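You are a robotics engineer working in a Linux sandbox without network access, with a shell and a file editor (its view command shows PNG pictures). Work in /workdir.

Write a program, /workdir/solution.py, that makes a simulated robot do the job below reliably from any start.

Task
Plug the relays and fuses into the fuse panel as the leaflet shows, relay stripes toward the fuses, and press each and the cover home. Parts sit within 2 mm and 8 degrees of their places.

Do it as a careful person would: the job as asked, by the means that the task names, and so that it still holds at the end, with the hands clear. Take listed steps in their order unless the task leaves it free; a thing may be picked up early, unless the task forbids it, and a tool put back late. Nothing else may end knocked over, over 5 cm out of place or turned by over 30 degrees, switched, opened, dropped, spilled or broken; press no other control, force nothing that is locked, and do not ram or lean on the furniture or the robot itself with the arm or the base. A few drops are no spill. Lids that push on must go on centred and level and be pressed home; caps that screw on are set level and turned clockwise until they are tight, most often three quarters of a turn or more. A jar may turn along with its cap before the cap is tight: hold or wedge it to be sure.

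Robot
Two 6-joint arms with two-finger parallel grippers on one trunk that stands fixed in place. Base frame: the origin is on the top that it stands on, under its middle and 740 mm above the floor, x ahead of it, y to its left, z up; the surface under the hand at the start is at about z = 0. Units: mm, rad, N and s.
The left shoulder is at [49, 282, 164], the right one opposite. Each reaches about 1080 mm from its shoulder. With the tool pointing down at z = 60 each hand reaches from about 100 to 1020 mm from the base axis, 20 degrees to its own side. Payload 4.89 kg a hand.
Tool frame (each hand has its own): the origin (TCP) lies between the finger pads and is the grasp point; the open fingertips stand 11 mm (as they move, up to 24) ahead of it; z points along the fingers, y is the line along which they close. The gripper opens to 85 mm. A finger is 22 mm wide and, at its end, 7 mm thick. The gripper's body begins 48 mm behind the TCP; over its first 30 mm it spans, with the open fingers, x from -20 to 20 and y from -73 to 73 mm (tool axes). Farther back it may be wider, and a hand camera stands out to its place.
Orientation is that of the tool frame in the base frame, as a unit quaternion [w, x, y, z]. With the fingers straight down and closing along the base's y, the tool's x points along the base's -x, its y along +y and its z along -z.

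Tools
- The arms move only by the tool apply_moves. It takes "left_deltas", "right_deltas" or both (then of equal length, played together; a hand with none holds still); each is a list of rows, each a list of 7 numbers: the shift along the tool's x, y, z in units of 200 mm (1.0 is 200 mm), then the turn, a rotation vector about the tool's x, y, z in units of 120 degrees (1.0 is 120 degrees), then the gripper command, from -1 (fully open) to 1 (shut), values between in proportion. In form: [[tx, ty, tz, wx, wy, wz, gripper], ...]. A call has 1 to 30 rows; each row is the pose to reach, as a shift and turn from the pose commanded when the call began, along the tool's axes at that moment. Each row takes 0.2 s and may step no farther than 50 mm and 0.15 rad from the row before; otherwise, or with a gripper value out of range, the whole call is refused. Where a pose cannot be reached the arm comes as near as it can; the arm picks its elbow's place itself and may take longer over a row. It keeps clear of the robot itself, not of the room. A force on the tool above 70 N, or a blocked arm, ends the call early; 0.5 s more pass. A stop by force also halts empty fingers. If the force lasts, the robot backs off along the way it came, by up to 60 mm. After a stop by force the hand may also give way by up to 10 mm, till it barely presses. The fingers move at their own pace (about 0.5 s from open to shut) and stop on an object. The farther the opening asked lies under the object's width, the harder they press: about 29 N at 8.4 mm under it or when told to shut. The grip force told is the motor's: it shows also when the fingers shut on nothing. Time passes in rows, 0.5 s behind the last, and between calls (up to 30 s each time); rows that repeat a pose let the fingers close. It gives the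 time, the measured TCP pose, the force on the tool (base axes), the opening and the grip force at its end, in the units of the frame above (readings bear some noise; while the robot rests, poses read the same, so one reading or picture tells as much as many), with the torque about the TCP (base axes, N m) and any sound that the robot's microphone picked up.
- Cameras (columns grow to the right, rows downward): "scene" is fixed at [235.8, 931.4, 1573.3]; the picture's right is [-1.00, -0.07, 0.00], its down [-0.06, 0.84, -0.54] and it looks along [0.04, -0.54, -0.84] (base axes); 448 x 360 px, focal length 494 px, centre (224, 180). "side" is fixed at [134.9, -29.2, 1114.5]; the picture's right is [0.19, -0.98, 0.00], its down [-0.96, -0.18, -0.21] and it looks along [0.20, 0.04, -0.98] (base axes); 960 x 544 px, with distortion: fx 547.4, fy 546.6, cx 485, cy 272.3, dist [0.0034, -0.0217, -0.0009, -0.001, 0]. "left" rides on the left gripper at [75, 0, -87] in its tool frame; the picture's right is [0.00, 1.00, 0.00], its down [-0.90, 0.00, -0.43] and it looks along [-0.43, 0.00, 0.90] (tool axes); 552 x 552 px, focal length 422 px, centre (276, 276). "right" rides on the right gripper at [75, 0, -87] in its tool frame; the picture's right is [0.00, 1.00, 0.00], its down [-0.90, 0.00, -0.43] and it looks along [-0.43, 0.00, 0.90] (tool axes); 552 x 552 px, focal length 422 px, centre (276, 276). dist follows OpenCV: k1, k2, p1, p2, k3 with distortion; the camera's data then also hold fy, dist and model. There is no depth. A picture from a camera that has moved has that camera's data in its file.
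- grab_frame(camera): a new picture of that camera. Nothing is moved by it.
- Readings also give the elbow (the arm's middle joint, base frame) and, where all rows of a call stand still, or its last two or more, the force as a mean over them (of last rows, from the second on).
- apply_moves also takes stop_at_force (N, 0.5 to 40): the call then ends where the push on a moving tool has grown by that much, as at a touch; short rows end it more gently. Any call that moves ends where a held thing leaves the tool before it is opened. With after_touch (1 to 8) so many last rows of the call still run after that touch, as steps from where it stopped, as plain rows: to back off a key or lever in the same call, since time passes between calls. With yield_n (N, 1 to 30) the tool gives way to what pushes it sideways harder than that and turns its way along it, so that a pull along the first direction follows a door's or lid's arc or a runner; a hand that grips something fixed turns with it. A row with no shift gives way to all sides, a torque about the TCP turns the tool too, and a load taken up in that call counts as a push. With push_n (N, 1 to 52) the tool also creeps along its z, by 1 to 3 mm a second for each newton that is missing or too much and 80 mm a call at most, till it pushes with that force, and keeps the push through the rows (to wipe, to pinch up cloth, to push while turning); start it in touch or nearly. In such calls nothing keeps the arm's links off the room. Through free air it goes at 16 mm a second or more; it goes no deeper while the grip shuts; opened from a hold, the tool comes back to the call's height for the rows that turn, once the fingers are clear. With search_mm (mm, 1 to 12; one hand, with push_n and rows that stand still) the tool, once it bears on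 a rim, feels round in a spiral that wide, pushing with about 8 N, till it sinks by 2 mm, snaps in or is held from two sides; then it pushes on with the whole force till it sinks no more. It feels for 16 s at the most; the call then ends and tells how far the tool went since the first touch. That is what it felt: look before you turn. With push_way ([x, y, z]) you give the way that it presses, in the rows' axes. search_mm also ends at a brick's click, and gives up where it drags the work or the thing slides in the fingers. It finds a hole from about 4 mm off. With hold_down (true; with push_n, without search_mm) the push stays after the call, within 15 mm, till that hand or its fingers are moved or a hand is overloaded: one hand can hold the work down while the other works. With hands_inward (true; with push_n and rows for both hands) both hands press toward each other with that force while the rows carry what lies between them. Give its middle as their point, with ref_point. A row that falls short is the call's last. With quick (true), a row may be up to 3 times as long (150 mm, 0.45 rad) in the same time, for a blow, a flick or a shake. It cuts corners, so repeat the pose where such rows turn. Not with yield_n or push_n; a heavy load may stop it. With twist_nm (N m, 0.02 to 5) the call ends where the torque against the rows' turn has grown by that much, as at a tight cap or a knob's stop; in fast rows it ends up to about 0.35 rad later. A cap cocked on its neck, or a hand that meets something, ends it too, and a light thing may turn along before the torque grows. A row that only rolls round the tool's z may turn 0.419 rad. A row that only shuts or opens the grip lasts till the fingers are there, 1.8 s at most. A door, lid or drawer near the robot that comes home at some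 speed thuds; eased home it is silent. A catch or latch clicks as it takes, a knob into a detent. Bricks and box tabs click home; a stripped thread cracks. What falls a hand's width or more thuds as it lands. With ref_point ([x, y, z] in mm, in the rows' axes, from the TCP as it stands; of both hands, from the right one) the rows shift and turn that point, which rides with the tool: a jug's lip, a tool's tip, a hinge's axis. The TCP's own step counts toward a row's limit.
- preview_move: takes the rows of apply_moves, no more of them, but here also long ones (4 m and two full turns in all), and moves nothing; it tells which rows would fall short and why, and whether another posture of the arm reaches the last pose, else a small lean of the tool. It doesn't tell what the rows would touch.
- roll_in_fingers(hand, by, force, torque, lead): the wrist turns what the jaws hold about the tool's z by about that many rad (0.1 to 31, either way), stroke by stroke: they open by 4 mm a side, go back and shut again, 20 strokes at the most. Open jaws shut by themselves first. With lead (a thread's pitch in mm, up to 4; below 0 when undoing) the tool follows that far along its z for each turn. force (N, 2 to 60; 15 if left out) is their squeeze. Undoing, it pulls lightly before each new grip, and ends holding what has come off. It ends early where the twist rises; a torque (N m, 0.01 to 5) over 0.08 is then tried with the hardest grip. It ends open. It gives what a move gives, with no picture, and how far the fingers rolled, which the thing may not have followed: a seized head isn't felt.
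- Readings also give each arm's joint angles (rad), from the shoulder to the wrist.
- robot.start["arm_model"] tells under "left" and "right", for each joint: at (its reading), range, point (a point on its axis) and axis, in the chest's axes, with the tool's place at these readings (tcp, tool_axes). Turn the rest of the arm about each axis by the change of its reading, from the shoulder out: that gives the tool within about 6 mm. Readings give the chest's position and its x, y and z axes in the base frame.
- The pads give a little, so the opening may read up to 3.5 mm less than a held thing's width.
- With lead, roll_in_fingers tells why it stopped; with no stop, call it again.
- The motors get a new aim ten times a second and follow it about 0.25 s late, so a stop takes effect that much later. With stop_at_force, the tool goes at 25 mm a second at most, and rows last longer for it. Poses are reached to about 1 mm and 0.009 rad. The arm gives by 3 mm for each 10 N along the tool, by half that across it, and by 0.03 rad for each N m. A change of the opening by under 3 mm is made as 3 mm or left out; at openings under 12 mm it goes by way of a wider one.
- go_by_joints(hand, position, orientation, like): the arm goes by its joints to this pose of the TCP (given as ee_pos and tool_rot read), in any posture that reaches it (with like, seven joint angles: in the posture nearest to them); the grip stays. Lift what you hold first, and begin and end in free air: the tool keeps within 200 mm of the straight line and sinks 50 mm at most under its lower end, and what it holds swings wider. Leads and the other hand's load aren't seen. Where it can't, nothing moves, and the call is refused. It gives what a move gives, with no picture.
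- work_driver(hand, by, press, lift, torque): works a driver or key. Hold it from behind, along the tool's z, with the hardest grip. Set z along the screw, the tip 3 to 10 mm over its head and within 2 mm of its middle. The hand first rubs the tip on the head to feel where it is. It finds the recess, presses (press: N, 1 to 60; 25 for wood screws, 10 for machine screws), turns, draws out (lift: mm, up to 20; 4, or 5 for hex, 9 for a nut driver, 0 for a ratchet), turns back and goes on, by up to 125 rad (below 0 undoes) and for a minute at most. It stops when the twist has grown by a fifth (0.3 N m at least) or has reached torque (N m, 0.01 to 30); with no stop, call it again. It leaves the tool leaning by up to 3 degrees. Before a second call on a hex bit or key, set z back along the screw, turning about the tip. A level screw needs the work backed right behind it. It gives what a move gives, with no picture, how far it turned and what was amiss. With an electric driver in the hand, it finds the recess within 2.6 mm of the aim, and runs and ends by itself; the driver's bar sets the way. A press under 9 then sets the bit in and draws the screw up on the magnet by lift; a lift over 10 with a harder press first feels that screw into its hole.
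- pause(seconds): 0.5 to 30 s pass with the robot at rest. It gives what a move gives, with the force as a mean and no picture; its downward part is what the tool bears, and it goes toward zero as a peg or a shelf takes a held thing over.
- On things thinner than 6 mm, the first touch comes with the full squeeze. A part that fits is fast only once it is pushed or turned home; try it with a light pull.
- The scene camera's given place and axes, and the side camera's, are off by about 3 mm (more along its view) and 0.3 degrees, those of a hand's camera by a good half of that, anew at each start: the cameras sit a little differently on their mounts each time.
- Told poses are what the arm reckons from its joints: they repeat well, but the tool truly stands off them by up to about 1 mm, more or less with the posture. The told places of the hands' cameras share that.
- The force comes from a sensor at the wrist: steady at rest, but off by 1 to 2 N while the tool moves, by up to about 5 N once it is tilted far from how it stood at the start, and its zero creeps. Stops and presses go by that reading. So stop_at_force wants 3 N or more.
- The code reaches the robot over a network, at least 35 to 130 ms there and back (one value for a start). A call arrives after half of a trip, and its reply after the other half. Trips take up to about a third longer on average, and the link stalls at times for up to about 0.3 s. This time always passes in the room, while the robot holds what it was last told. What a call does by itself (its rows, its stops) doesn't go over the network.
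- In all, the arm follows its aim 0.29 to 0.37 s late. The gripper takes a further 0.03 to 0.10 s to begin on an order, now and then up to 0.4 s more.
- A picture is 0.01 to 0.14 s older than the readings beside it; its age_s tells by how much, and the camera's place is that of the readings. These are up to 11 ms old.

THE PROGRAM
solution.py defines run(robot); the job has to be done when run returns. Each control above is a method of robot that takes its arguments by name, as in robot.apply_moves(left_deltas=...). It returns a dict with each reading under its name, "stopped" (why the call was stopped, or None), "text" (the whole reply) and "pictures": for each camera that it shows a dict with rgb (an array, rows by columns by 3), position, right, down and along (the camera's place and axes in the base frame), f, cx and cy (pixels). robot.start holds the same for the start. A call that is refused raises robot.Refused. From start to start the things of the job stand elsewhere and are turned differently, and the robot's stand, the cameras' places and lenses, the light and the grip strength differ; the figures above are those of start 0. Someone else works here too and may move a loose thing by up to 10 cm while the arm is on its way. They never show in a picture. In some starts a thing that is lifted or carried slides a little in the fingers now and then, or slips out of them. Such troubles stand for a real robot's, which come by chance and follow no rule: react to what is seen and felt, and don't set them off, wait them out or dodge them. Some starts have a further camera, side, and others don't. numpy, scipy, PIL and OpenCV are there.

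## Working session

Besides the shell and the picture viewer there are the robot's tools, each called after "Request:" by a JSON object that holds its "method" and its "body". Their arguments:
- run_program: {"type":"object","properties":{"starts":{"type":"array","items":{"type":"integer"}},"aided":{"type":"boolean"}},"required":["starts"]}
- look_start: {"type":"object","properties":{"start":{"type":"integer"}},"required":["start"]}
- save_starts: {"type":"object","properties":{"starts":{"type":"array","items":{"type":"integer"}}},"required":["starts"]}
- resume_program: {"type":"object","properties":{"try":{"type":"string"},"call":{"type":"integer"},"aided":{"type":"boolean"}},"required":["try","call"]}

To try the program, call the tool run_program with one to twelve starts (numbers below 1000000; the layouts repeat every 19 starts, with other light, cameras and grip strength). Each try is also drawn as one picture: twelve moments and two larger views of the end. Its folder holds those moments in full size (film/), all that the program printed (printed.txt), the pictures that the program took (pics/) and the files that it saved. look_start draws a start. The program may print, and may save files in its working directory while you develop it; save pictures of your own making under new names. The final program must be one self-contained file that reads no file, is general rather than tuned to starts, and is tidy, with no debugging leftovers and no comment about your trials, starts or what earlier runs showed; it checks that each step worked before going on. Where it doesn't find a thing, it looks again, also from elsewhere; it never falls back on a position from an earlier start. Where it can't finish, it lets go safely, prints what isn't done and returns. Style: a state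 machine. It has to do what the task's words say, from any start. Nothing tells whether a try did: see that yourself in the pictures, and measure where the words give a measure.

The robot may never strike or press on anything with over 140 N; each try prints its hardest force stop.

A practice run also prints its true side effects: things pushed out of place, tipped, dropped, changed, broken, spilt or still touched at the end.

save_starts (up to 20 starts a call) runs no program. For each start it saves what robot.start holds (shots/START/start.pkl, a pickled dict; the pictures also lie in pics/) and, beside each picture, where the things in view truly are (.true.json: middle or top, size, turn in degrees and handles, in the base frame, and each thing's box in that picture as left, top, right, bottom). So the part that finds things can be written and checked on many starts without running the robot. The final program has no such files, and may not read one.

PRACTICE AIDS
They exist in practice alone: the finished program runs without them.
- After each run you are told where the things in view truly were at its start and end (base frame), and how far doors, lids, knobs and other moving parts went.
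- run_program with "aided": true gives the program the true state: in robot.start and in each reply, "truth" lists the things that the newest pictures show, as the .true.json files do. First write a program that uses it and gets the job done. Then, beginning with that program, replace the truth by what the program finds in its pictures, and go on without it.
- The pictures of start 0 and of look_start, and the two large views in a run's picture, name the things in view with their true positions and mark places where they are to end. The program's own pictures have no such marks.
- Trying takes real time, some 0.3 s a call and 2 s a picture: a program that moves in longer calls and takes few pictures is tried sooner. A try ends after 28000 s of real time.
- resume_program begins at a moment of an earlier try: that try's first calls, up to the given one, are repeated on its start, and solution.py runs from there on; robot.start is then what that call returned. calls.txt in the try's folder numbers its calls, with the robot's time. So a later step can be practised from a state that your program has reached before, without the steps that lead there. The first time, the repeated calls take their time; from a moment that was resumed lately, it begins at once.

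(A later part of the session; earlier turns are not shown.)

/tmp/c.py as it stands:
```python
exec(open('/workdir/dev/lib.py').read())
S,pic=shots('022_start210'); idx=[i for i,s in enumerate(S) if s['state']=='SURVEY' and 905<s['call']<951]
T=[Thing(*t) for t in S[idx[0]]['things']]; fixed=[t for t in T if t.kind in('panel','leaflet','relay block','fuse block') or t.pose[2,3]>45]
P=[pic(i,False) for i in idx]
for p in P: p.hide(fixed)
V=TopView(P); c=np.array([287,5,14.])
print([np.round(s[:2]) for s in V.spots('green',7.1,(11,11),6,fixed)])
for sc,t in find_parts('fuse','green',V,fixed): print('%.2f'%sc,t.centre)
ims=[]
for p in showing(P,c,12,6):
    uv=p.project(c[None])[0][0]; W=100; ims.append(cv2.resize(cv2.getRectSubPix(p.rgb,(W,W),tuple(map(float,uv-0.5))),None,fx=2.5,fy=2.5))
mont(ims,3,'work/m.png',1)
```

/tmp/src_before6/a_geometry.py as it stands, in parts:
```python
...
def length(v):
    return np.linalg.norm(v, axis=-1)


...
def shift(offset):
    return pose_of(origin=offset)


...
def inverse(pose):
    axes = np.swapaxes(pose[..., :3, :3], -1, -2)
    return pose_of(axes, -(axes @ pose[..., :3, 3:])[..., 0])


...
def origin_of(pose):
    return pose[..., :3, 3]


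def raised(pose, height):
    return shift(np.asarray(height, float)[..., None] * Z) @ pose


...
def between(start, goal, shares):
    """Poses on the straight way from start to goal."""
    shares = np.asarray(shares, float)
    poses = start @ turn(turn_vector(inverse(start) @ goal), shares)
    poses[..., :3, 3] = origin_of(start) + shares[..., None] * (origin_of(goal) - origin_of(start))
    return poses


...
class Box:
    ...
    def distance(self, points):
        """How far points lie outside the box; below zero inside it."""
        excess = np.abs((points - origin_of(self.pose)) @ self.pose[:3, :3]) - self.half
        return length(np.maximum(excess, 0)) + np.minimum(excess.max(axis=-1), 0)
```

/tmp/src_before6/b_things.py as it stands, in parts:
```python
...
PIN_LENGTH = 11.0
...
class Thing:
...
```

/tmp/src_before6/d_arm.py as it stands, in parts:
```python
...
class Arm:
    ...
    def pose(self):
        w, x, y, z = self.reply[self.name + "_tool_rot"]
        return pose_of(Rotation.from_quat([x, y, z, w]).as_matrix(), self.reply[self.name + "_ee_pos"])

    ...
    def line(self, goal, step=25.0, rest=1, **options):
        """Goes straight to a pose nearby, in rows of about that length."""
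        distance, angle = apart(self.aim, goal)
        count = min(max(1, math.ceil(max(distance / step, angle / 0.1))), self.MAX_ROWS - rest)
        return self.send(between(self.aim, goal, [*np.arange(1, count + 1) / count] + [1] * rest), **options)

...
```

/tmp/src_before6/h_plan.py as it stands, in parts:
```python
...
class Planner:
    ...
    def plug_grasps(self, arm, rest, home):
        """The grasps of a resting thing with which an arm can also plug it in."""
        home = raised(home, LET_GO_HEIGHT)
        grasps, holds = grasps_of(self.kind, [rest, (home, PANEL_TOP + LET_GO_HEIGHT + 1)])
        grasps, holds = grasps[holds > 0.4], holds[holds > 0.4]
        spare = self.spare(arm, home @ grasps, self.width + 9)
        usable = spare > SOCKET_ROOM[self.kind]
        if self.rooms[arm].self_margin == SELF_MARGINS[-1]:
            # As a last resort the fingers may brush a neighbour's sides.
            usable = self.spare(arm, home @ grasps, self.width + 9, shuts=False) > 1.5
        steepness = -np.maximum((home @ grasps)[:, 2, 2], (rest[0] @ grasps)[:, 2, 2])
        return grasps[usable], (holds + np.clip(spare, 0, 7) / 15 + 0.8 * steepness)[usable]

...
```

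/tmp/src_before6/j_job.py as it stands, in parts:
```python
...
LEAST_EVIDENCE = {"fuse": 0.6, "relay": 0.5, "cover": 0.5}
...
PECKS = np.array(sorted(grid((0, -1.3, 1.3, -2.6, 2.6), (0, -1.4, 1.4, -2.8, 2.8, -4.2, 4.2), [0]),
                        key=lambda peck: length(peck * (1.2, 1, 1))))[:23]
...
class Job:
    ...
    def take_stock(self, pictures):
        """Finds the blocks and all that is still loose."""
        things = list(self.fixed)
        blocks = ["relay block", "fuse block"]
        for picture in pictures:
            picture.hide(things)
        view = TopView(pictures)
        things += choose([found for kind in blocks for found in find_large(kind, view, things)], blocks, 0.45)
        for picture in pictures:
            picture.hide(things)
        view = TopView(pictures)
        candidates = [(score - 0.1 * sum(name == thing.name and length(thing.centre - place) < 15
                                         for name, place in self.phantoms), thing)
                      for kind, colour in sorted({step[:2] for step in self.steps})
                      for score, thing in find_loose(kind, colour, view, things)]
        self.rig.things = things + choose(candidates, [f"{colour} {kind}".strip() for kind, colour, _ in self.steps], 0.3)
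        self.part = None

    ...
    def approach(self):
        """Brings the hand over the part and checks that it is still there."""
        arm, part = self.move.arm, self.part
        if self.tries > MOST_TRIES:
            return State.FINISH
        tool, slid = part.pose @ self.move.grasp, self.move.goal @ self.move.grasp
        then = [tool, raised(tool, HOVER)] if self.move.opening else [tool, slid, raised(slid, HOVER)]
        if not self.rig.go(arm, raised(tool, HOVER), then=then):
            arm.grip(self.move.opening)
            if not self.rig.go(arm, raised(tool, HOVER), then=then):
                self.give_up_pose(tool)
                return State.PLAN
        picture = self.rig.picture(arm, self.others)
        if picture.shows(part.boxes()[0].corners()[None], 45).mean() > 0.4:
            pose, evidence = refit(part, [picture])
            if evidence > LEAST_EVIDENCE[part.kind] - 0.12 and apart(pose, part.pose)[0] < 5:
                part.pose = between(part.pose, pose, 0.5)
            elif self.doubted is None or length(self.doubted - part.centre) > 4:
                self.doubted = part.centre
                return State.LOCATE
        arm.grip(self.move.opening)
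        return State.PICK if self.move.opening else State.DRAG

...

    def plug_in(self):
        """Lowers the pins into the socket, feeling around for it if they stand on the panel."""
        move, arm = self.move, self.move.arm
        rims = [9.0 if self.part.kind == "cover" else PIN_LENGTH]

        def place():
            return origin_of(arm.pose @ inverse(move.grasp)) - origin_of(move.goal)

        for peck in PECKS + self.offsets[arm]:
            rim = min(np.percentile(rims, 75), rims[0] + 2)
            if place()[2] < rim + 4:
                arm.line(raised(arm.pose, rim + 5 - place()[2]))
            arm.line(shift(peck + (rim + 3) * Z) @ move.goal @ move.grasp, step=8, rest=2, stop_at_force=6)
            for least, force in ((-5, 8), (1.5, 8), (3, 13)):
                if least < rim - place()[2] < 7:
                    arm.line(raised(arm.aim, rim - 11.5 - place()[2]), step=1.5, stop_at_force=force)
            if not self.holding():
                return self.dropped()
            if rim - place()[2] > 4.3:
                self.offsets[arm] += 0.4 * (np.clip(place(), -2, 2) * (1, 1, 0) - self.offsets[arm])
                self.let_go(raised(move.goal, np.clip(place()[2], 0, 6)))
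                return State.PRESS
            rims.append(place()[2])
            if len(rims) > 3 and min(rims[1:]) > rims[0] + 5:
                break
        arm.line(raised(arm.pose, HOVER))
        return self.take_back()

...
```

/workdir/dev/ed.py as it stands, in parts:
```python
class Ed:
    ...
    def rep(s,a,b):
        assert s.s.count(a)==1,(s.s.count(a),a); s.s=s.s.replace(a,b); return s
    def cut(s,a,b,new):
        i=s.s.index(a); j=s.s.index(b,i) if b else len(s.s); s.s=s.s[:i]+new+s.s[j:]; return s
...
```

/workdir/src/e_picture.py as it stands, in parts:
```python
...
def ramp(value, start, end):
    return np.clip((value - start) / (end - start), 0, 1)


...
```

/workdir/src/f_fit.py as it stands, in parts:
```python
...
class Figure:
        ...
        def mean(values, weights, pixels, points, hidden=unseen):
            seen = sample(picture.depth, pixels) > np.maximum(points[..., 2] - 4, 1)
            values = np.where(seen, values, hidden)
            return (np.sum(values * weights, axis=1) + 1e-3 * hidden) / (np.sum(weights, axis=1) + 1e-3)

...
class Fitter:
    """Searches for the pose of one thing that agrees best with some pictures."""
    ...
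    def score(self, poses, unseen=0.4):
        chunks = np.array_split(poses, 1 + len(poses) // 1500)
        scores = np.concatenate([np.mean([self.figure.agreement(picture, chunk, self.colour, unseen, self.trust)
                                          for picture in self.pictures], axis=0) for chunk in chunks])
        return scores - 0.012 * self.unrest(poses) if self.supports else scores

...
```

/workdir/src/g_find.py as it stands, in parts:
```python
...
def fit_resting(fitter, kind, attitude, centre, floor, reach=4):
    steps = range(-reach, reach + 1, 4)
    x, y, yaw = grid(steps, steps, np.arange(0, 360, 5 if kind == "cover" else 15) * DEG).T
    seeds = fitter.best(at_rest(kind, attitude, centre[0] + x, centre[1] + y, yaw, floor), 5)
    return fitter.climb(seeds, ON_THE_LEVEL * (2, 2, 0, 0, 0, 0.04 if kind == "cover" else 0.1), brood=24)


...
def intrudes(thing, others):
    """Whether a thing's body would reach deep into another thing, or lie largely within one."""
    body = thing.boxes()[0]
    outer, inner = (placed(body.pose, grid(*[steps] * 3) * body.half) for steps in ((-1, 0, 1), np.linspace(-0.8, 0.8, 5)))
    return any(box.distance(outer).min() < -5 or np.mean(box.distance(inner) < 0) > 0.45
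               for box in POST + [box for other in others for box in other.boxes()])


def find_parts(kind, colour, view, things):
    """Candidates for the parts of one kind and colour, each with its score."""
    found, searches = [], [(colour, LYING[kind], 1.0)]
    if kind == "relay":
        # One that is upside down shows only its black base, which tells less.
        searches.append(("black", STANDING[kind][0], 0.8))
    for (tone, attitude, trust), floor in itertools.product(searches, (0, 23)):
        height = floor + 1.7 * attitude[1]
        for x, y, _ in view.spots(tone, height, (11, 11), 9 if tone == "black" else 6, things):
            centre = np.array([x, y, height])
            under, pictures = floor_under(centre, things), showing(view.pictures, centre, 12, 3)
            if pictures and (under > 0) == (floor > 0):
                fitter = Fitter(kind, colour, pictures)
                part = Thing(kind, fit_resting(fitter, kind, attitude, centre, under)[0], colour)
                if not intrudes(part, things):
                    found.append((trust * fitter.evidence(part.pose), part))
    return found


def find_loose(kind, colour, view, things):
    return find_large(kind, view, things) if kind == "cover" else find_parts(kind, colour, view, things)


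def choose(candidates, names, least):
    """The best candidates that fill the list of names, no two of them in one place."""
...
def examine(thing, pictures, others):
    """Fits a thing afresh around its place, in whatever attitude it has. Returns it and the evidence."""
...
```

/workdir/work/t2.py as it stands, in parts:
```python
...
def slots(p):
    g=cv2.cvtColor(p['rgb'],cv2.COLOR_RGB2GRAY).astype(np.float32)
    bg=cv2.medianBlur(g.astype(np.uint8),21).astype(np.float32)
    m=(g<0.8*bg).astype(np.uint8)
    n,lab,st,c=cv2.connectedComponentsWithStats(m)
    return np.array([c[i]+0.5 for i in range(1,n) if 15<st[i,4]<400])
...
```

```bash
cd /workdir; python3 - <<'E'
exec(open('/workdir/dev/ed.py').read())
with Ed('src/g_find.py') as e:
    e.rep("np.mean(box.distance(inner) < 0) > 0.45","np.mean(box.distance(inner) < 0) > 0.25")
    e.rep("or lie largely within one","or lie in good part within one")
    e.rep('''def find_parts(kind, colour, view, things):
    """Candidates for the parts of one kind and colour, each with its score."""
''','''def find_parts(kind, colour, view, things, any_attitude=False):
    """Candidates for the parts of one kind and colour, each with its score."""
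''')
    e.rep("""            if pictures and (under > 0) == (floor > 0):
                fitter = Fitter(kind, colour, pictures)
                part = Thing(kind, fit_resting(fitter, kind, attitude, centre, under)[0], colour)
                if not intrudes(part, things):
""","""            if pictures and (any_attitude or (under > 0) == (floor > 0)):
                fitter = Fitter(kind, colour, pictures)
                part = Thing(kind, fit_resting(fitter, kind, attitude, centre, under)[0], colour)
                if any_attitude:
                    part.pose = examine(part, pictures, things)[0].pose
                if not intrudes(part, things):
""")
with Ed('src/j_job.py') as e:
    e.cut("        candidates = [(score - 0.1","        self.rig.things = things + choose(candidates",'''
        def rated(found):
            return [(score - 0.1 * sum(name == thing.name and length(thing.centre - place) < 15
                                       for name, place in self.phantoms), thing) for score, thing in found]

        candidates = [candidate for kind, colour in sorted({step[:2] for step in self.steps})
                      for candidate in rated(find_loose(kind, colour, view, things))]
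        kind, colour, _ = self.steps[0]
        if kind != "cover" and not choose(candidates, [f"{colour} {kind}"], LEAST_EVIDENCE[kind] - 0.1):
            candidates += rated(find_parts(kind, colour, view, things, any_attitude=True))
''')
    e.rep("between(part.pose, pose, 0.5)","between(part.pose, pose, 0.25)")
    e.cut('''    def plug_in(self):''','''            for least, force in''','''    def plug_in(self):
        """Lowers the pins into the socket, feeling around for it if they stand on the panel."""
        move, arm = self.move, self.move.arm
        tool, rims = move.goal @ move.grasp, [9.0 if self.part.kind == "cover" else PIN_LENGTH]

        def place():
            return origin_of(arm.pose @ inverse(move.grasp)) - origin_of(move.goal)

        if self.part.kind == "fuse":
            # A fuse stands only with its pins well in, so their ends are first felt on the panel beside the slots.
            aside = move.goal[:3, 1] * math.copysign(6, move.goal[:3, 1] @ tool[:3, 2])
            if arm.line(shift(aside + (PIN_LENGTH + 4) * Z) @ tool, step=8, stop_at_force=6):
                arm.line(raised(arm.aim, -8), step=1.0, stop_at_force=5)
            rims = [np.clip(place()[2], PIN_LENGTH - 4, PIN_LENGTH + 3)]
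        for peck in PECKS + self.offsets[arm]:
            rim = min(np.percentile(rims, 75), rims[0] + 2)
            if place()[2] < rim + 4:
                arm.line(raised(arm.pose, rim + 5 - place()[2]))
            arm.line(shift(peck + (rim + 3) * Z) @ tool, step=8, rest=2, stop_at_force=6)
''')
with Ed('src/h_plan.py') as e:
    e.rep("(holds + np.clip(spare, 0, 7) / 15 + 0.8 * steepness)","(holds + np.clip(spare, 0, 7) / 15 + 0.3 * ramp(spare, 0.3, 2.3) + 0.8 * steepness)")
E
sed -n '/def take_stock/,/# States/p' src/j_job.py; cat dev/evalplan.py; export OMP_NUM_THREADS=1; python3 /tmp/c.py >/dev/null; cat >> /tmp/c.py <<'E'
t0=time.time()
for sc,t in find_parts('fuse','green',V,fixed,True): print('any %.2f'%sc,t.centre,t.pose[2,:3])
print(time.time()-t0)
E
python3 /tmp/c.py
```

```text
    def take_stock(self, pictures):
        """Finds the blocks and all that is still loose."""
        things = list(self.fixed)
        blocks = ["relay block", "fuse block"]
        for picture in pictures:
            picture.hide(things)
        view = TopView(pictures)
        things += choose([found for kind in blocks for found in find_large(kind, view, things)], blocks, 0.45)
        for picture in pictures:
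            picture.hide(things)
        view = TopView(pictures)

        def rated(found):
            return [(score - 0.1 * sum(name == thing.name and length(thing.centre - place) < 15
                                       for name, place in self.phantoms), thing) for score, thing in found]

        candidates = [candidate for kind, colour in sorted({step[:2] for step in self.steps})
                      for candidate in rated(find_loose(kind, colour, view, things))]
        kind, colour, _ = self.steps[0]
        if kind != "cover" and not choose(candidates, [f"{colour} {kind}"], LEAST_EVIDENCE[kind] - 0.1):
            candidates += rated(find_parts(kind, colour, view, things, any_attitude=True))
        self.rig.things = things + choose(candidates, [f"{colour} {kind}".strip() for kind, colour, _ in self.steps], 0.3)
        self.part = None

    # States
exec(open('/workdir/dev/fake.py').read())
for s in eval(sys.argv[1]):
    job=world(s); t0=time.time(); out=[]
    while job.steps:
        k,c,_=job.steps[0]; loose=[t for t in job.rig.things if (t.kind,t.colour)==(k,c) and t not in job.fixed]
        job.part=loose[0]; where=job.part.centre[:2].round(); seq,ok=simulate(job)
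        out.append('+'.join(seq)+('' if ok else f'[FAIL {job.part.name} {where}]'))
        job.part.pose=job.home(job.rig.arms[0]); job.fixed.append(job.part); job.steps=job.steps[1:]; job.failures=[]
    print(s,'%.0fs'%(time.time()-t0),*out,flush=True)
[array([280.,   0.]), array([304.,  -9.])]
0.16 [294.02   5.26   4.2 ]
any 0.59 [282.2    1.65  14.2 ] [-1.  0.  0.]
any 0.45 [287.85  -0.91  16.79] [ 0.88 -0.47 -0.06]
any 0.59 [282.19   1.65  14.2 ] [-1.  0.  0.]
any 0.50 [ 610.26 -567.83   22.02] [ 0.39 -0.43  0.82]
any 0.52 [ 491.38 -569.63   19.45] [-0.02  0.42  0.9 ]
any 0.52 [ 548.7  -569.6    19.16] [0.   0.43 0.9 ]
any 0.52 [ 522.59 -569.8    19.65] [-0.06 -0.45  0.89]
23.522785425186157
```

```bash
cd /workdir && ls && wc -l src/*.py && ls dev && ls -d */ | head -50
```

```text
build.sh
dev
pics
runs
shots
solution.py
src
start0
work
   137 src/a_geometry.py
    99 src/b_things.py
   244 src/c_body.py
    91 src/d_arm.py
   180 src/e_picture.py
   163 src/f_fit.py
   295 src/g_find.py
   244 src/h_plan.py
   137 src/i_rig.py
   417 src/j_job.py
  2007 total
base0.py
brief.sh
collect.py
dragstats.py
e1.py
e2.py
e3.py
e4.py
e5.py
e6.py
e7.py
ed.py
evalclose.py
evaldrop.py
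evalhand.py
evalnear.py
evalodd.py
evalplan.py
evalslide.py
evalslide2.py
evalsurvey.py
exp0.py
fake.py
fromsnap.py
geo.py
heldfit.py
inhand.py
kin0.py
letgostats.py
lib.py
mont.py
oddcases.py
pics.py
plugstats.py
prev.py
reexam.py
resume.py
resurvey.py
show.sh
sidetones.py
stopstats.py
trace.py
truth.py
truthworld.py
dev/
pics/
runs/
shots/
src/
start0/
work/
```

```bash
cd /workdir && cat src/j_job.py
```

```text
# --------------------------------------------------------------------------------------
# The job
# --------------------------------------------------------------------------------------

LEAST_EVIDENCE = {"fuse": 0.6, "relay": 0.5, "cover": 0.5}
# Where the pins are tried, relative to the socket, when they don't go in at first.
PECKS = np.array(sorted(grid((0, -1.3, 1.3, -2.6, 2.6), (0, -1.4, 1.4, -2.8, 2.8, -4.2, 4.2), [0]),
                        key=lambda peck: length(peck * (1.2, 1, 1))))[:23]
MOST_SURVEYS, MOST_TRIES = 10, 30


class State(enum.Enum):
    START = enum.auto()
    FIND_PANEL = enum.auto()
    MEASURE_PANEL = enum.auto()
    SURVEY = enum.auto()
    LOCATE = enum.auto()
    PLAN = enum.auto()
    APPROACH = enum.auto()
    DRAG = enum.auto()
    PICK = enum.auto()
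    CARRY = enum.auto()
    SET_DOWN = enum.auto()
    PLUG_IN = enum.auto()
    PRESS = enum.auto()
    CHECK_PARTS = enum.auto()
    FINISH = enum.auto()
    DONE = enum.auto()


class Job:
    """The state machine: each state is the method of its name, which returns the next state."""

    def __init__(self, robot):
        self.rig = Rig(robot)
        self.steps = STEPS + [("cover", "", 0)]
        self.fixed, self.panels, self.seated = [], {}, {}
        self.offsets = {arm: np.zeros(3) for arm in self.rig.arms}
        self.pictures, self.phantoms, self.failures = [], [], []
        self.part = self.move = self.doubted = self.gripped = None
        self.surveys = self.tries = 0

    def run(self):
        state = State.START
        while state is not State.DONE:
            state = getattr(self, state.name.lower())()

    # What is known

    @property
    def others(self):
        return [thing for thing in self.rig.things if thing is not self.part]

    def home(self, arm):
        """Where the step's part belongs, as this arm reckons its own poses."""
        kind, _, socket = self.steps[0]
        return self.panels[arm] @ home_on_panel(kind, socket)

    def holding(self):
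        return -5 < self.move.arm.gap - GRIP_WIDTH[self.part.kind] < 2.5

    def take_stock(self, pictures):
        """Finds the blocks and all that is still loose."""
        things = list(self.fixed)
        blocks = ["relay block", "fuse block"]
        for picture in pictures:
            picture.hide(things)
        view = TopView(pictures)
        things += choose([found for kind in blocks for found in find_large(kind, view, things)], blocks, 0.45)
        for picture in pictures:
            picture.hide(things)
        view = TopView(pictures)

        def rated(found):
            return [(score - 0.1 * sum(name == thing.name and length(thing.centre - place) < 15
                                       for name, place in self.phantoms), thing) for score, thing in found]

        candidates = [candidate for kind, colour in sorted({step[:2] for step in self.steps})
                      for candidate in rated(find_loose(kind, colour, view, things))]
        kind, colour, _ = self.steps[0]
        if kind != "cover" and not choose(candidates, [f"{colour} {kind}"], LEAST_EVIDENCE[kind] - 0.1):
            candidates += rated(find_parts(kind, colour, view, things, any_attitude=True))
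        self.rig.things = things + choose(candidates, [f"{colour} {kind}".strip() for kind, colour, _ in self.steps], 0.3)
        self.part = None

    # States

    def start(self):
        """Lifts both hands well above the table and draws them back."""
        for arm in self.rig.arms:
            arm.line(raised(arm.aim, max(390 - arm.aim[2, 3], 10)))
        for arm in self.rig.arms:
            self.rig.park(arm)
        self.rig.keep_out.append(UNKNOWN_WALL)
        return State.FIND_PANEL

    def find_panel(self):
        self.surveys += 1
        if self.surveys > MOST_SURVEYS:
            return State.FINISH
        pictures = self.rig.scan([])
        leaflet = find_leaflet(pictures)
        for picture in pictures:
            picture.hide([leaflet])
        panels = choose(find_large("panel", TopView(pictures), [leaflet]), ["panel"], 0.5)
        if not panels:
            return State.FIND_PANEL
        self.fixed = [panels[0], leaflet]
        self.rig.keep_out = [WALL.moved(leaflet.pose)] + [box.moved(panels[0].pose) for box in NEXT_TABLES]
        self.take_stock(pictures)
        return State.MEASURE_PANEL

    def measure_panel(self):
        """Each hand sights the slots from several sides, which also tells how its camera sits."""
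        panel = self.fixed[0]
        for arm in list(self.rig.arms):
            pictures = []
            for y, lean in ((0, (-0.2, 0)), (-60, (0, 0.45)), (0, (0.45, 0)), (60, (0, -0.45))):
                target = placed(panel.pose, y * Y[None])[0]
                picture = self.rig.look(target, unit(np.r_[lean, 1]), 230, [], pictures, [arm])
                pictures += [picture] if picture else []
            measured = measure_panel(pictures, panel.pose)
            if measured is None:
                return State.FIND_PANEL
            self.panels[arm], arm.camera_error = measured
        panel.pose = between(*self.panels.values(), 0.5)
        return State.LOCATE

    def survey(self):
        self.surveys += 1
        if self.surveys > MOST_SURVEYS:
            return State.FINISH
        self.take_stock(self.rig.scan(self.fixed))
        return State.LOCATE

    def locate(self):
        """Looks closely at a part for the present step, and at what lies around it."""
        self.tries += 1
        if self.tries > MOST_TRIES:
            return State.FINISH
        kind, colour, _ = self.steps[0]
        if self.part is None:
            loose = [thing for thing in self.rig.things
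                     if (thing.kind, thing.colour) == (kind, colour) and thing not in self.fixed]
            if not loose:
                return State.SURVEY
            # One that has fallen on the panel goes first, as it may be in the way there.
            self.part = max(loose, key=lambda thing: self.fixed[0].boxes()[0].distance(thing.centre * (1, 1, 0)) < 5)
        part, others = self.part, self.others
        found, evidence, self.pictures = part, 0.0, []
        for number in range(4):
            side = {"relay": found.pose[:3, 2], "fuse": 0.6 * found.pose[:3, 2], "cover": -X}[kind]
            picture = self.rig.look(found.centre, unit(1.1 * Z + side * (number > 0)), 260 if kind == "cover" else 180,
                                    others, self.pictures)
            if picture is None:
                break
            self.pictures.append(picture)
            found, evidence = examine(found if evidence > LEAST_EVIDENCE[kind] else part, self.pictures, others)
            if evidence < LEAST_EVIDENCE[kind] - 0.2 or number and found.facing_known:
                break
        if evidence < LEAST_EVIDENCE[kind] or intrudes(found, self.fixed) or not true_to_colour(found, self.pictures):
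            return self.search_nearby()
        part.pose, part.facing_known = found.pose, found.facing_known
        self.refit_neighbours()
        return State.PLAN

    def search_nearby(self):
        """Looks for the missing part in the newest pictures; failing that, all over the table."""
        part, others = self.part, self.others
        self.phantoms.append((part.name, part.centre))
        candidates = find_loose(part.kind, part.colour, TopView(self.pictures), others) if self.pictures else []
        found = choose([(score, thing) for score, thing in candidates if length(thing.centre - part.centre) > 8],
                       [part.name], LEAST_EVIDENCE[part.kind])
        if not found:
            return State.SURVEY
        part.pose = found[0].pose
        return State.LOCATE

    def refit_neighbours(self):
        for thing in self.others:
            if thing not in self.fixed and min(box.distance(self.part.centre) for box in thing.boxes()) < 70:
                for picture in self.pictures:
                    picture.hide([other for other in self.rig.things if other is not thing])
                pose, evidence = refit(thing, self.pictures)
                if evidence > 0.55:
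                    thing.pose = pose

    def plan(self):
        """Chooses between taking the part straight home, laying it down elsewhere first, and dragging it free."""
        home = self.home(self.rig.arms[0])
        homes = [home, home @ turn(Z, math.pi)][:2 if self.part.kind == "fuse" else 1]
        takes = [(way, margin) for margin in SELF_MARGINS for way in (Planner.direct, Planner.fetch)]
        drags = [(Planner.drag, margin) for margin in SELF_MARGINS]
        # Tight grasps come after dragging, unless that has been tried for long.
        for way, margin in takes[:4] + drags[:2] + takes[4:] + drags[2:] if self.tries < 6 else takes + drags:
            rooms = {arm: self.rig.room(arm, margin, self.others) for arm in self.rig.arms}
            self.move = way(Planner(self.part, self.others, homes, rooms, self.failures))
            if self.move:
                if self.move.plugs_in:
                    self.move.goal = self.home(self.move.arm) @ inverse(home) @ self.move.goal
                return State.APPROACH
        self.failures = []
        return State.SURVEY

    def give_up_pose(self, tool):
        self.failures.append((self.move.arm, tool))
        self.tries += 1

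    def approach(self):
        """Brings the hand over the part and checks that it is still there."""
        arm, part = self.move.arm, self.part
        if self.tries > MOST_TRIES:
            return State.FINISH
        tool, slid = part.pose @ self.move.grasp, self.move.goal @ self.move.grasp
        then = [tool, raised(tool, HOVER)] if self.move.opening else [tool, slid, raised(slid, HOVER)]
        if not self.rig.go(arm, raised(tool, HOVER), then=then):
            arm.grip(self.move.opening)
            if not self.rig.go(arm, raised(tool, HOVER), then=then):
                self.give_up_pose(tool)
                return State.PLAN
        picture = self.rig.picture(arm, self.others)
        if picture.shows(part.boxes()[0].corners()[None], 45).mean() > 0.4:
            pose, evidence = refit(part, [picture])
            if evidence > LEAST_EVIDENCE[part.kind] - 0.12 and apart(pose, part.pose)[0] < 5:
                part.pose = between(part.pose, pose, 0.25)
            elif self.doubted is None or length(self.doubted - part.centre) > 4:
                self.doubted = part.centre
                return State.LOCATE
        arm.grip(self.move.opening)
        return State.PICK if self.move.opening else State.DRAG

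    def drag(self):
        """Presses lightly on the part's top with shut fingers and slides it."""
        arm, tool = self.move.arm, self.part.pose @ self.move.grasp
        slide = origin_of(self.move.goal) - origin_of(self.part.pose)
        arm.line(raised(tool, 10), stop_at_force=5)
        touched = not arm.line(raised(tool, -6), step=1.5, stop_at_force=3.5)
        if touched and apart(tool, arm.pose)[0] < 8:
            start = arm.pose
            arm.line(shift(slide) @ start, step=4, push_n=5, push_way=(-start[2, :3]).tolist())
            self.part.pose = shift(0.9 * (origin_of(arm.pose) - origin_of(start)) * (1, 1, 0)) @ self.part.pose
        else:
            self.give_up_pose(tool)
        arm.line(raised(arm.pose, HOVER + 5))
        return State.LOCATE

    def pick(self):
        part, move, arm = self.part, self.move, self.move.arm
        tool = part.pose @ move.grasp
        arm.line(raised(tool, HOVER - 5))
        arm.line(tool, step=5, rest=2, stop_at_force=6)
        if apart(tool, arm.pose)[0] < 3.5:
            if arm.reply["stopped"]:
                arm.line(raised(arm.pose, 2))
            # The jaws centre and square the part; what is off within their plane stays.
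            off = inverse(tool) @ arm.pose
            move.grasp = nudged(move.grasp, np.r_[origin_of(off), turn_vector(off)] * (1, 0, 1, 0, 1, 0))
            arm.grip(0.0)
            if self.holding():
                # The cover is too clear to be watched in the hand.
                self.gripped = self.rig.picture(arm, []) if move.plugs_in and part.kind != "cover" else None
                arm.line(raised(arm.aim, HOVER), step=14)
                self.rig.things = self.others
                return State.CARRY
            arm.grip(move.opening)
        self.give_up_pose(tool)
        arm.line(raised(arm.pose, HOVER + 5))
        return State.LOCATE

    def carry(self):
        move, arm = self.move, self.move.arm
        load = placed(inverse(move.grasp), outline_points(self.part.kind))
        tool = move.goal @ move.grasp
        arrived = self.holding() and self.rig.go(arm, raised(tool, HOVER), load, [tool])
        if not self.holding():
            return self.dropped()
        if not arrived or self.gripped and has_slid(self.part.kind, move.grasp, self.gripped, self.rig.picture(arm, [])):
            return self.take_back()
        return State.PLUG_IN if move.plugs_in else State.SET_DOWN

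    def dropped(self):
        """Notes that the part has left the fingers and lies somewhere below them."""
        arm = self.move.arm
        self.part.pose = at_rest(self.part.kind, LYING[self.part.kind], *origin_of(arm.pose)[:2], 0.0)
        self.rig.things = self.others + [self.part]
        arm.line(raised(arm.pose, HOVER))
        return State.SURVEY

    def take_back(self):
        """Turns the move into one that lays the part down where it was taken."""
        move = self.move
        if move.goal is self.part.pose:
            return State.FINISH
        self.give_up_pose(move.goal @ move.grasp)
        move.goal, move.plugs_in, self.gripped = self.part.pose, False, None
        return State.CARRY

    def let_go(self, pose):
        arm = self.move.arm
        arm.grip(GRIP_WIDTH[self.part.kind] + 9)
        self.part.pose = pose
        self.rig.things = self.others + [self.part]
        arm.line(raised(arm.pose, HOVER), step=14)

    def set_down(self):
        move, arm = self.move, self.move.arm
        tool = move.goal @ move.grasp
        if arm.line(raised(tool, 8), step=8, stop_at_force=6):
            arm.line(raised(tool, -4), step=1.5, stop_at_force=4)
        if not self.holding():
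            return self.dropped()
        if arm.pose[2, 3] - tool[2, 3] > 7 and move.goal is not self.part.pose:
            arm.line(raised(tool, HOVER + 10))
            return self.take_back()
        self.let_go(move.goal)
        return State.LOCATE

    def plug_in(self):
        """Lowers the pins into the socket, feeling around for it if they stand on the panel."""
        move, arm = self.move, self.move.arm
        tool, rims = move.goal @ move.grasp, [9.0 if self.part.kind == "cover" else PIN_LENGTH]

        def place():
            return origin_of(arm.pose @ inverse(move.grasp)) - origin_of(move.goal)

        if self.part.kind == "fuse":
            # A fuse stands only with its pins well in, so their ends are first felt on the panel beside the slots.
            aside = move.goal[:3, 1] * math.copysign(6, move.goal[:3, 1] @ tool[:3, 2])
            if arm.line(shift(aside + (PIN_LENGTH + 4) * Z) @ tool, step=8, stop_at_force=6):
                arm.line(raised(arm.aim, -8), step=1.0, stop_at_force=5)
            rims = [np.clip(place()[2], PIN_LENGTH - 4, PIN_LENGTH + 3)]
        for peck in PECKS + self.offsets[arm]:
            rim = min(np.percentile(rims, 75), rims[0] + 2)
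            if place()[2] < rim + 4:
                arm.line(raised(arm.pose, rim + 5 - place()[2]))
            arm.line(shift(peck + (rim + 3) * Z) @ tool, step=8, rest=2, stop_at_force=6)
            for least, force in ((-5, 8), (1.5, 8), (3, 13)):
                if least < rim - place()[2] < 7:
                    arm.line(raised(arm.aim, rim - 11.5 - place()[2]), step=1.5, stop_at_force=force)
            if not self.holding():
                return self.dropped()
            if rim - place()[2] > 4.3:
                self.offsets[arm] += 0.4 * (np.clip(place(), -2, 2) * (1, 1, 0) - self.offsets[arm])
                self.let_go(raised(move.goal, np.clip(place()[2], 0, 6)))
                return State.PRESS
            rims.append(place()[2])
            if len(rims) > 3 and min(rims[1:]) > rims[0] + 5:
                break
        arm.line(raised(arm.pose, HOVER))
        return self.take_back()

    def go_over(self, arm, kind, home):
        """Brings the hand over a thing at home. Returns the pose in which shut fingers touch its top, or None."""
        top = shift(self.offsets[arm]) @ raised(home, SHAPES[kind][0].corners()[:, 2].max() + fingertip(0))
        tools = top @ turn(Z, np.arange(4) * 90 * DEG) @ FINGERS_DOWN
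        tools = tools[np.argsort(np.abs(arm.chain.solve(tools)[0] - arm.joints).max(axis=-1))]
        return next((tool for tool in tools if self.rig.go(arm, raised(tool, HOVER - 10))), None)

    def push_home(self, arm, tool):
        """Presses down with shut fingers; tells whether they end at the height of the pose."""
        arm.opening = 0.0
        arm.line(raised(tool, 14), rest=3 if arm.gap > 5 else 1)
        for force in (28, 40):
            arm.line(raised(tool, -16), step=2, stop_at_force=force)
            height = arm.pose[2, 3] - tool[2, 3]
            if not 1.3 < height < 8:
                break
            arm.line(raised(arm.pose, 4))
        arm.line(raised(tool, HOVER - 10))
        return -3 < height <= 1.3

    def press(self):
        """Looks whether the part stands in its socket, presses it home and checks its height."""
        arm, part, home = self.move.arm, self.part, self.move.goal
        for along in (0, -85, 85) if part.kind == "cover" else [0]:
            tool = self.go_over(arm, part.kind, home @ shift(along * Y))
            if tool is None:
                return State.LOCATE
            if part.kind != "cover":
                pose, evidence = refit(part, [self.rig.picture(arm, self.others)])
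                if evidence < 0.36 or apart(pose, part.pose)[0] > 6:
                    return State.LOCATE
            if not self.push_home(arm, tool):
                self.tries += 1
                return State.PLAN if part.kind == "cover" else State.LOCATE
        part.pose = home
        self.fixed.append(part)
        self.seated[self.steps.pop(0)] = part
        self.part, self.failures, self.tries, self.surveys = None, [], 0, 0
        return {0: State.FINISH, 1: State.CHECK_PARTS}.get(len(self.steps), State.LOCATE)

    def check_parts(self):
        """Before the cover goes on, feels whether every part still sits home; takes up again what doesn't."""
        arm, loose = self.move.arm, []
        for step, part in list(self.seated.items()):
            tool = self.go_over(arm, part.kind, self.panels[arm] @ home_on_panel(step[0], step[2]))
            if tool is not None and not self.push_home(arm, tool):
                loose.append(step)
                self.fixed.remove(self.seated.pop(step))
        self.steps = loose + self.steps
        return State.SURVEY if loose else State.LOCATE

    def finish(self):
        """Lays down what is still held, clears the hands away and tells what isn't done."""
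        if self.part and self.move and self.holding() and not self.move.arm.opening:
            arm = self.move.arm
            arm.line(raised(arm.pose, -arm.pose[2, 3]), step=5, stop_at_force=5)
            self.let_go(arm.pose @ inverse(self.move.grasp))
        for arm in self.rig.arms:
            self.rig.park(arm)
        missing = [f"{colour} {kind}".strip() for kind, colour, _ in self.steps]
        print("Not done: " + ", ".join(missing) if missing else "All parts and the cover are pressed home.")
        return State.DONE


def run(robot):
    Job(robot).run()
```

```bash
cd /workdir && cat src/a_geometry.py src/b_things.py src/d_arm.py
```

```text
"""Plugs the relays and fuses into the fuse panel, presses each home and fits the cover.

Lengths are in mm, angles in rad, forces in N. Poses are 4 x 4 matrices in the base frame;
most helpers also take stacks of them.
"""
import enum
import itertools
import math
from dataclasses import dataclass, field

import cv2
import numpy as np
from scipy import ndimage
from scipy.optimize import least_squares
from scipy.spatial.transform import Rotation

# --------------------------------------------------------------------------------------
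# Geometry
# --------------------------------------------------------------------------------------

X, Y, Z = np.eye(3)
DEG = math.pi / 180
CORNERS = np.array(list(itertools.product((-1.0, 1.0), repeat=3)))


def length(v):
    return np.linalg.norm(v, axis=-1)


def unit(v):
    return v / np.maximum(length(v), 1e-9)[..., None]


def dot(a, b):
    return np.sum(a * b, axis=-1)


def pose_of(axes=np.eye(3), origin=(0.0, 0.0, 0.0)):
    axes, origin = np.asarray(axes, float), np.asarray(origin, float)
    pose = np.zeros(np.broadcast_shapes(axes.shape[:-2], origin.shape[:-1]) + (4, 4))
    pose[..., :3, :3], pose[..., :3, 3], pose[..., 3, 3] = axes, origin, 1.0
    return pose


def shift(offset):
    return pose_of(origin=offset)


def turn(axis, angle=1.0):
    """The turn about an axis through the origin, by the angle times the axis' length."""
    vector = np.asarray(angle, float)[..., None] * axis
    axes = Rotation.from_rotvec(vector.reshape(-1, 3)).as_matrix()
    return pose_of(axes.reshape(vector.shape + (3,)))


def turn_vector(pose):
    axes = pose[..., :3, :3]
    return Rotation.from_matrix(axes.reshape(-1, 3, 3)).as_rotvec().reshape(axes.shape[:-1])


def frame(x, z, origin=(0.0, 0.0, 0.0)):
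    x, z = np.broadcast_arrays(x, z)
    return pose_of(np.stack([x, np.cross(z, x), z], axis=-1), origin)


def inverse(pose):
    axes = np.swapaxes(pose[..., :3, :3], -1, -2)
    return pose_of(axes, -(axes @ pose[..., :3, 3:])[..., 0])


def placed(pose, points):
    """Points (n, 3) given in a frame, as seen from outside it."""
    return points @ np.swapaxes(pose[..., :3, :3], -1, -2) + pose[..., None, :3, 3]


def origin_of(pose):
    return pose[..., :3, 3]


def raised(pose, height):
    return shift(np.asarray(height, float)[..., None] * Z) @ pose


def upright(x, y, yaw, z=0.0):
    return shift(np.stack(np.broadcast_arrays(x, y, z), axis=-1)) @ turn(Z, yaw)


def heading(v):
    return np.arctan2(v[..., 1], v[..., 0])


def between(start, goal, shares):
    """Poses on the straight way from start to goal."""
    shares = np.asarray(shares, float)
    poses = start @ turn(turn_vector(inverse(start) @ goal), shares)
    poses[..., :3, 3] = origin_of(start) + shares[..., None] * (origin_of(goal) - origin_of(start))
    return poses


def apart(a, b):
    """The distance and the angle between two poses."""
    step = inverse(a) @ b
    return length(origin_of(step)), length(turn_vector(step))


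def nudged(pose, twist):
    """The pose after a small shift and turn (six numbers) in its own axes."""
    twist = np.asarray(twist, float)
    return pose @ shift(twist[..., :3]) @ turn(twist[..., 3:])


def grid(*ranges):
    return np.array(list(itertools.product(*ranges)), float)


@dataclass
class Box:
    pose: np.ndarray
    half: np.ndarray

    @classmethod
    def spanning(cls, low, high):
        low, high = np.array(low, float), np.array(high, float)
        return cls(shift((low + high) / 2), (high - low) / 2)

    def moved(self, pose):
        return Box(pose @ self.pose, self.half)

    def corners(self):
        return placed(self.pose, CORNERS * self.half)

    def distance(self, points):
        """How far points lie outside the box; below zero inside it."""
        excess = np.abs((points - origin_of(self.pose)) @ self.pose[:3, :3]) - self.half
        return length(np.maximum(excess, 0)) + np.minimum(excess.max(axis=-1), 0)


# --------------------------------------------------------------------------------------
# The things of the job
# --------------------------------------------------------------------------------------

# The panel's frame lies in its top face, x from the fuse row toward the relay row. A part's
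# frame lies in the middle of its top face and is parallel to the panel's once it is plugged
# in. The other things have theirs on the table, under their middle. The table is given in the
# panel's frame, the wall in the leaflet's.
PANEL_TOP = 26.0
PIN_LENGTH = 11.0
FUSE_ROW, FUSE_PITCH, FUSE_HEIGHT = -30.0, 27.0, 22.0
RELAY_ROW, RELAY_PITCH, RELAY_HEIGHT = 34.0, 48.0, 27.6
COVER_HEIGHT = 28.0
ON_LEAFLET = shift((-96, 0, 0)) @ turn(Y, -60 * DEG)
LEAFLET_BOARD = Box.spanning((0, -210, -2), (306, 210, 0)).moved(ON_LEAFLET)
TABLE = Box.spanning((-420, -610, -200), (430, 610, -PANEL_TOP))
GROUND = Box.spanning((-2000, -2000, -200), (2000, 2000, 0))
WALL = Box.spanning((115, -2000, 0), (600, 2000, 2000))

SHAPES = {
    "fuse": [Box.spanning((-14.4, -4.2, -22), (14.4, 4.2, 0)),
             Box.spanning((-12.2, -1.5, -33), (12.2, 1.5, -22))],
    "relay": [Box.spanning((-14.15, -14.15, -27.6), (14.15, 14.15, 0)),
              Box.spanning((-11, -9, -38.6), (9, 9, -27.6))],
    "cover": [Box.spanning((-21, -114, 0), (21, 114, COVER_HEIGHT))],
    "panel": [Box.spanning((-64, -124, -PANEL_TOP), (58, 124, 0)),
              Box.spanning((-14, -142, -PANEL_TOP), (14, 142, -16)),
              Box.spanning((58, 76, -PANEL_TOP), (74, 100, 0))]
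             + [Box.spanning((-45, y - 2.5, 0), (-15, y + 2.5, 8)) for y in (-109, 109)],
    "relay block": [Box.spanning((-60, -85, 0), (60, 85, 21))],
    "fuse block": [Box.spanning((-60, -78, 0), (60, 78, 21))],
    "leaflet": [Box.spanning((0, -210, -150), (306, 210, 0)).moved(ON_LEAFLET),
                Box.spanning((-97, -212, 0), (97, 212, 3))],
}
# A part at rest: how it is turned, and how high the middle of its body is above the support.
LYING = {"fuse": (turn(X, 88 * DEG), 4.2), "relay": (turn(X, 90 * DEG), 14.0), "cover": (np.eye(4), 14.0)}
ON_ITS_PINS = (np.eye(4), 24.8)
STANDING = {"fuse": [(turn(Y, 90 * DEG), 14.2), (turn(X, 180 * DEG), 11.0)],
            "relay": [(turn(X, 180 * DEG), 13.8), ON_ITS_PINS],
            "cover": []}

# The leaflet's steps in their order: kind, colour and socket, counted from the left.
STEPS = [("relay", "black", 0), ("relay", "black", 2), ("relay", "blue", 1), ("relay", "blue", 4),
         ("relay", "white", 3), ("fuse", "yellow", 1), ("fuse", "yellow", 6), ("fuse", "green", 0),
         ("fuse", "green", 3), ("fuse", "orange", 4), ("fuse", "orange", 7), ("fuse", "red", 2),
         ("fuse", "blue", 5)]


def home_on_panel(kind, socket):
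    """The pose, in the panel's frame, of a part or the cover that is pressed home."""
    if kind == "fuse":
        return shift((FUSE_ROW, (3.5 - socket) * FUSE_PITCH, FUSE_HEIGHT))
    if kind == "relay":
        return shift((RELAY_ROW, (2 - socket) * RELAY_PITCH, RELAY_HEIGHT))
    return shift((FUSE_ROW, 0, 0))


@dataclass(eq=False)
class Thing:
    kind: str
    pose: np.ndarray
    colour: str = ""
    facing_known: bool = False

    @property
    def name(self):
        return f"{self.colour} {self.kind}".strip()

    def boxes(self):
        return [box.moved(self.pose) for box in SHAPES[self.kind]]

    @property
    def centre(self):
        """The middle of its body."""
        return origin_of(self.pose @ SHAPES[self.kind][0].pose)


def at_rest(kind, attitude, x, y, yaw, floor=0.0):
    """Poses of a part that rests in an attitude with its middle over these places."""
    tilt, height = attitude
    return upright(x, y, yaw, floor + height) @ tilt @ inverse(SHAPES[kind][0].pose)


def floor_under(point, things):
    """The height of the flat top that lies under a point."""
    tops = [box.corners()[:, 2].max() for thing in things if thing.kind not in ("fuse", "relay", "leaflet")
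            for box in thing.boxes()[:1] if box.distance(np.array([*point[:2], box.pose[2, 3]])) < 0]
    return max(tops, default=0.0)


def outline_points(kind):
    """Points on a thing's surface, in its frame, that stand for it in collision checks."""
    points = []
    for box in SHAPES[kind]:
        ranges = [np.linspace(-h, h, 2 + int(h // 10)) for h in box.half]
        points.append(placed(box.pose, grid(*ranges)))
    return np.vstack(points)


# --------------------------------------------------------------------------------------
# Driving one arm
# --------------------------------------------------------------------------------------

class Arm:
    """Turns tool poses into rows of apply_moves and keeps the newest readings."""

    MAX_ROWS, ROW_LENGTH, ROW_TURN = 24, 42.0, 0.125

    def __init__(self, robot, name):
        self.robot, self.name = robot, name
        self.chain = Chain(name, robot.start)
        self.reply = robot.start
        self.aim = self.pose
        self.opening = WIDE_OPEN
        self.camera_error = np.zeros(6)

    @property
    def pose(self):
        w, x, y, z = self.reply[self.name + "_tool_rot"]
        return pose_of(Rotation.from_quat([x, y, z, w]).as_matrix(), self.reply[self.name + "_ee_pos"])

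    @property
    def joints(self):
        return np.delete(self.reply[self.name + "_joint angles"], 2)

    @property
    def gap(self):
        return self.reply[self.name + "_finger_gap"]

    def rows(self, poses):
        steps = inverse(self.aim) @ np.array(poses)
        turns = turn_vector(steps)
        for last, vector in zip(turns, turns[1:]):
            # Past half a turn, a row has to go on the same way round as the one before.
            vector += 2 * math.pi * unit(vector) * np.round(unit(vector) @ (last - vector) / (2 * math.pi))
        grip = np.full((len(steps), 1), 1 - 2 * self.opening / WIDE_OPEN)
        rows = np.hstack([origin_of(steps) / 200, turns / (120 * DEG), grip])
        return {self.name + "_deltas": rows.tolist()}

    def can_follow(self, path, then=()):
        """Whether the robot's own check lets the arm run along a path and on through some more poses."""
        picked = np.unique(np.linspace(0, len(path) - 1, 30 - len(then)).astype(int))
        try:
            return "would meet" not in self.robot.preview_move(**self.rows([*path[picked], *then]))["text"]
        except self.robot.Refused:
            return False

    def send(self, poses, **options):
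        """One call through these poses. Tells whether it ran to its end."""
        try:
            self.reply = self.robot.apply_moves(**self.rows(poses), **options)
        except self.robot.Refused:
            return False
        ended = not self.reply["stopped"]
        distance, angle = apart(poses[-1], self.pose)
        # The commanded pose is not told: track it, and draw it toward the readings.
        trusted = ended and "push_n" not in options and distance < 1.6 and angle < 0.02
        self.aim = between(poses[-1], self.pose, 0.3 if trusted else 1.0)
        return ended

    def follow(self, path):
        """Runs along a dense path in as few rows as the limits allow."""
        rows, last = [], self.aim
        for here, ahead in zip(path, [*path[1:], None]):
            if ahead is None:
                rows += [here, here]
                break
            distance, angle = apart(last, ahead)
            corner = apart(here, ahead)[0] < 1e-6 < apart(last, here)[0]
            if corner or distance > self.ROW_LENGTH or angle > self.ROW_TURN:
                rows += [here] * (2 if corner else 1)
                last = here
        while rows:
            batch, rows = rows[:self.MAX_ROWS - 2], rows[self.MAX_ROWS - 2:]
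            if (not self.send([between(self.aim, batch[0], 0.5), *batch, batch[-1]])
                    or apart(batch[-1], self.pose)[0] > 8):
                return False
        return True

    def line(self, goal, step=25.0, rest=1, **options):
        """Goes straight to a pose nearby, in rows of about that length."""
        distance, angle = apart(self.aim, goal)
        count = min(max(1, math.ceil(max(distance / step, angle / 0.1))), self.MAX_ROWS - rest)
        return self.send(between(self.aim, goal, [*np.arange(1, count + 1) / count] + [1] * rest), **options)

    def grip(self, opening):
        self.opening = opening
        self.send([self.aim] * 3)
```

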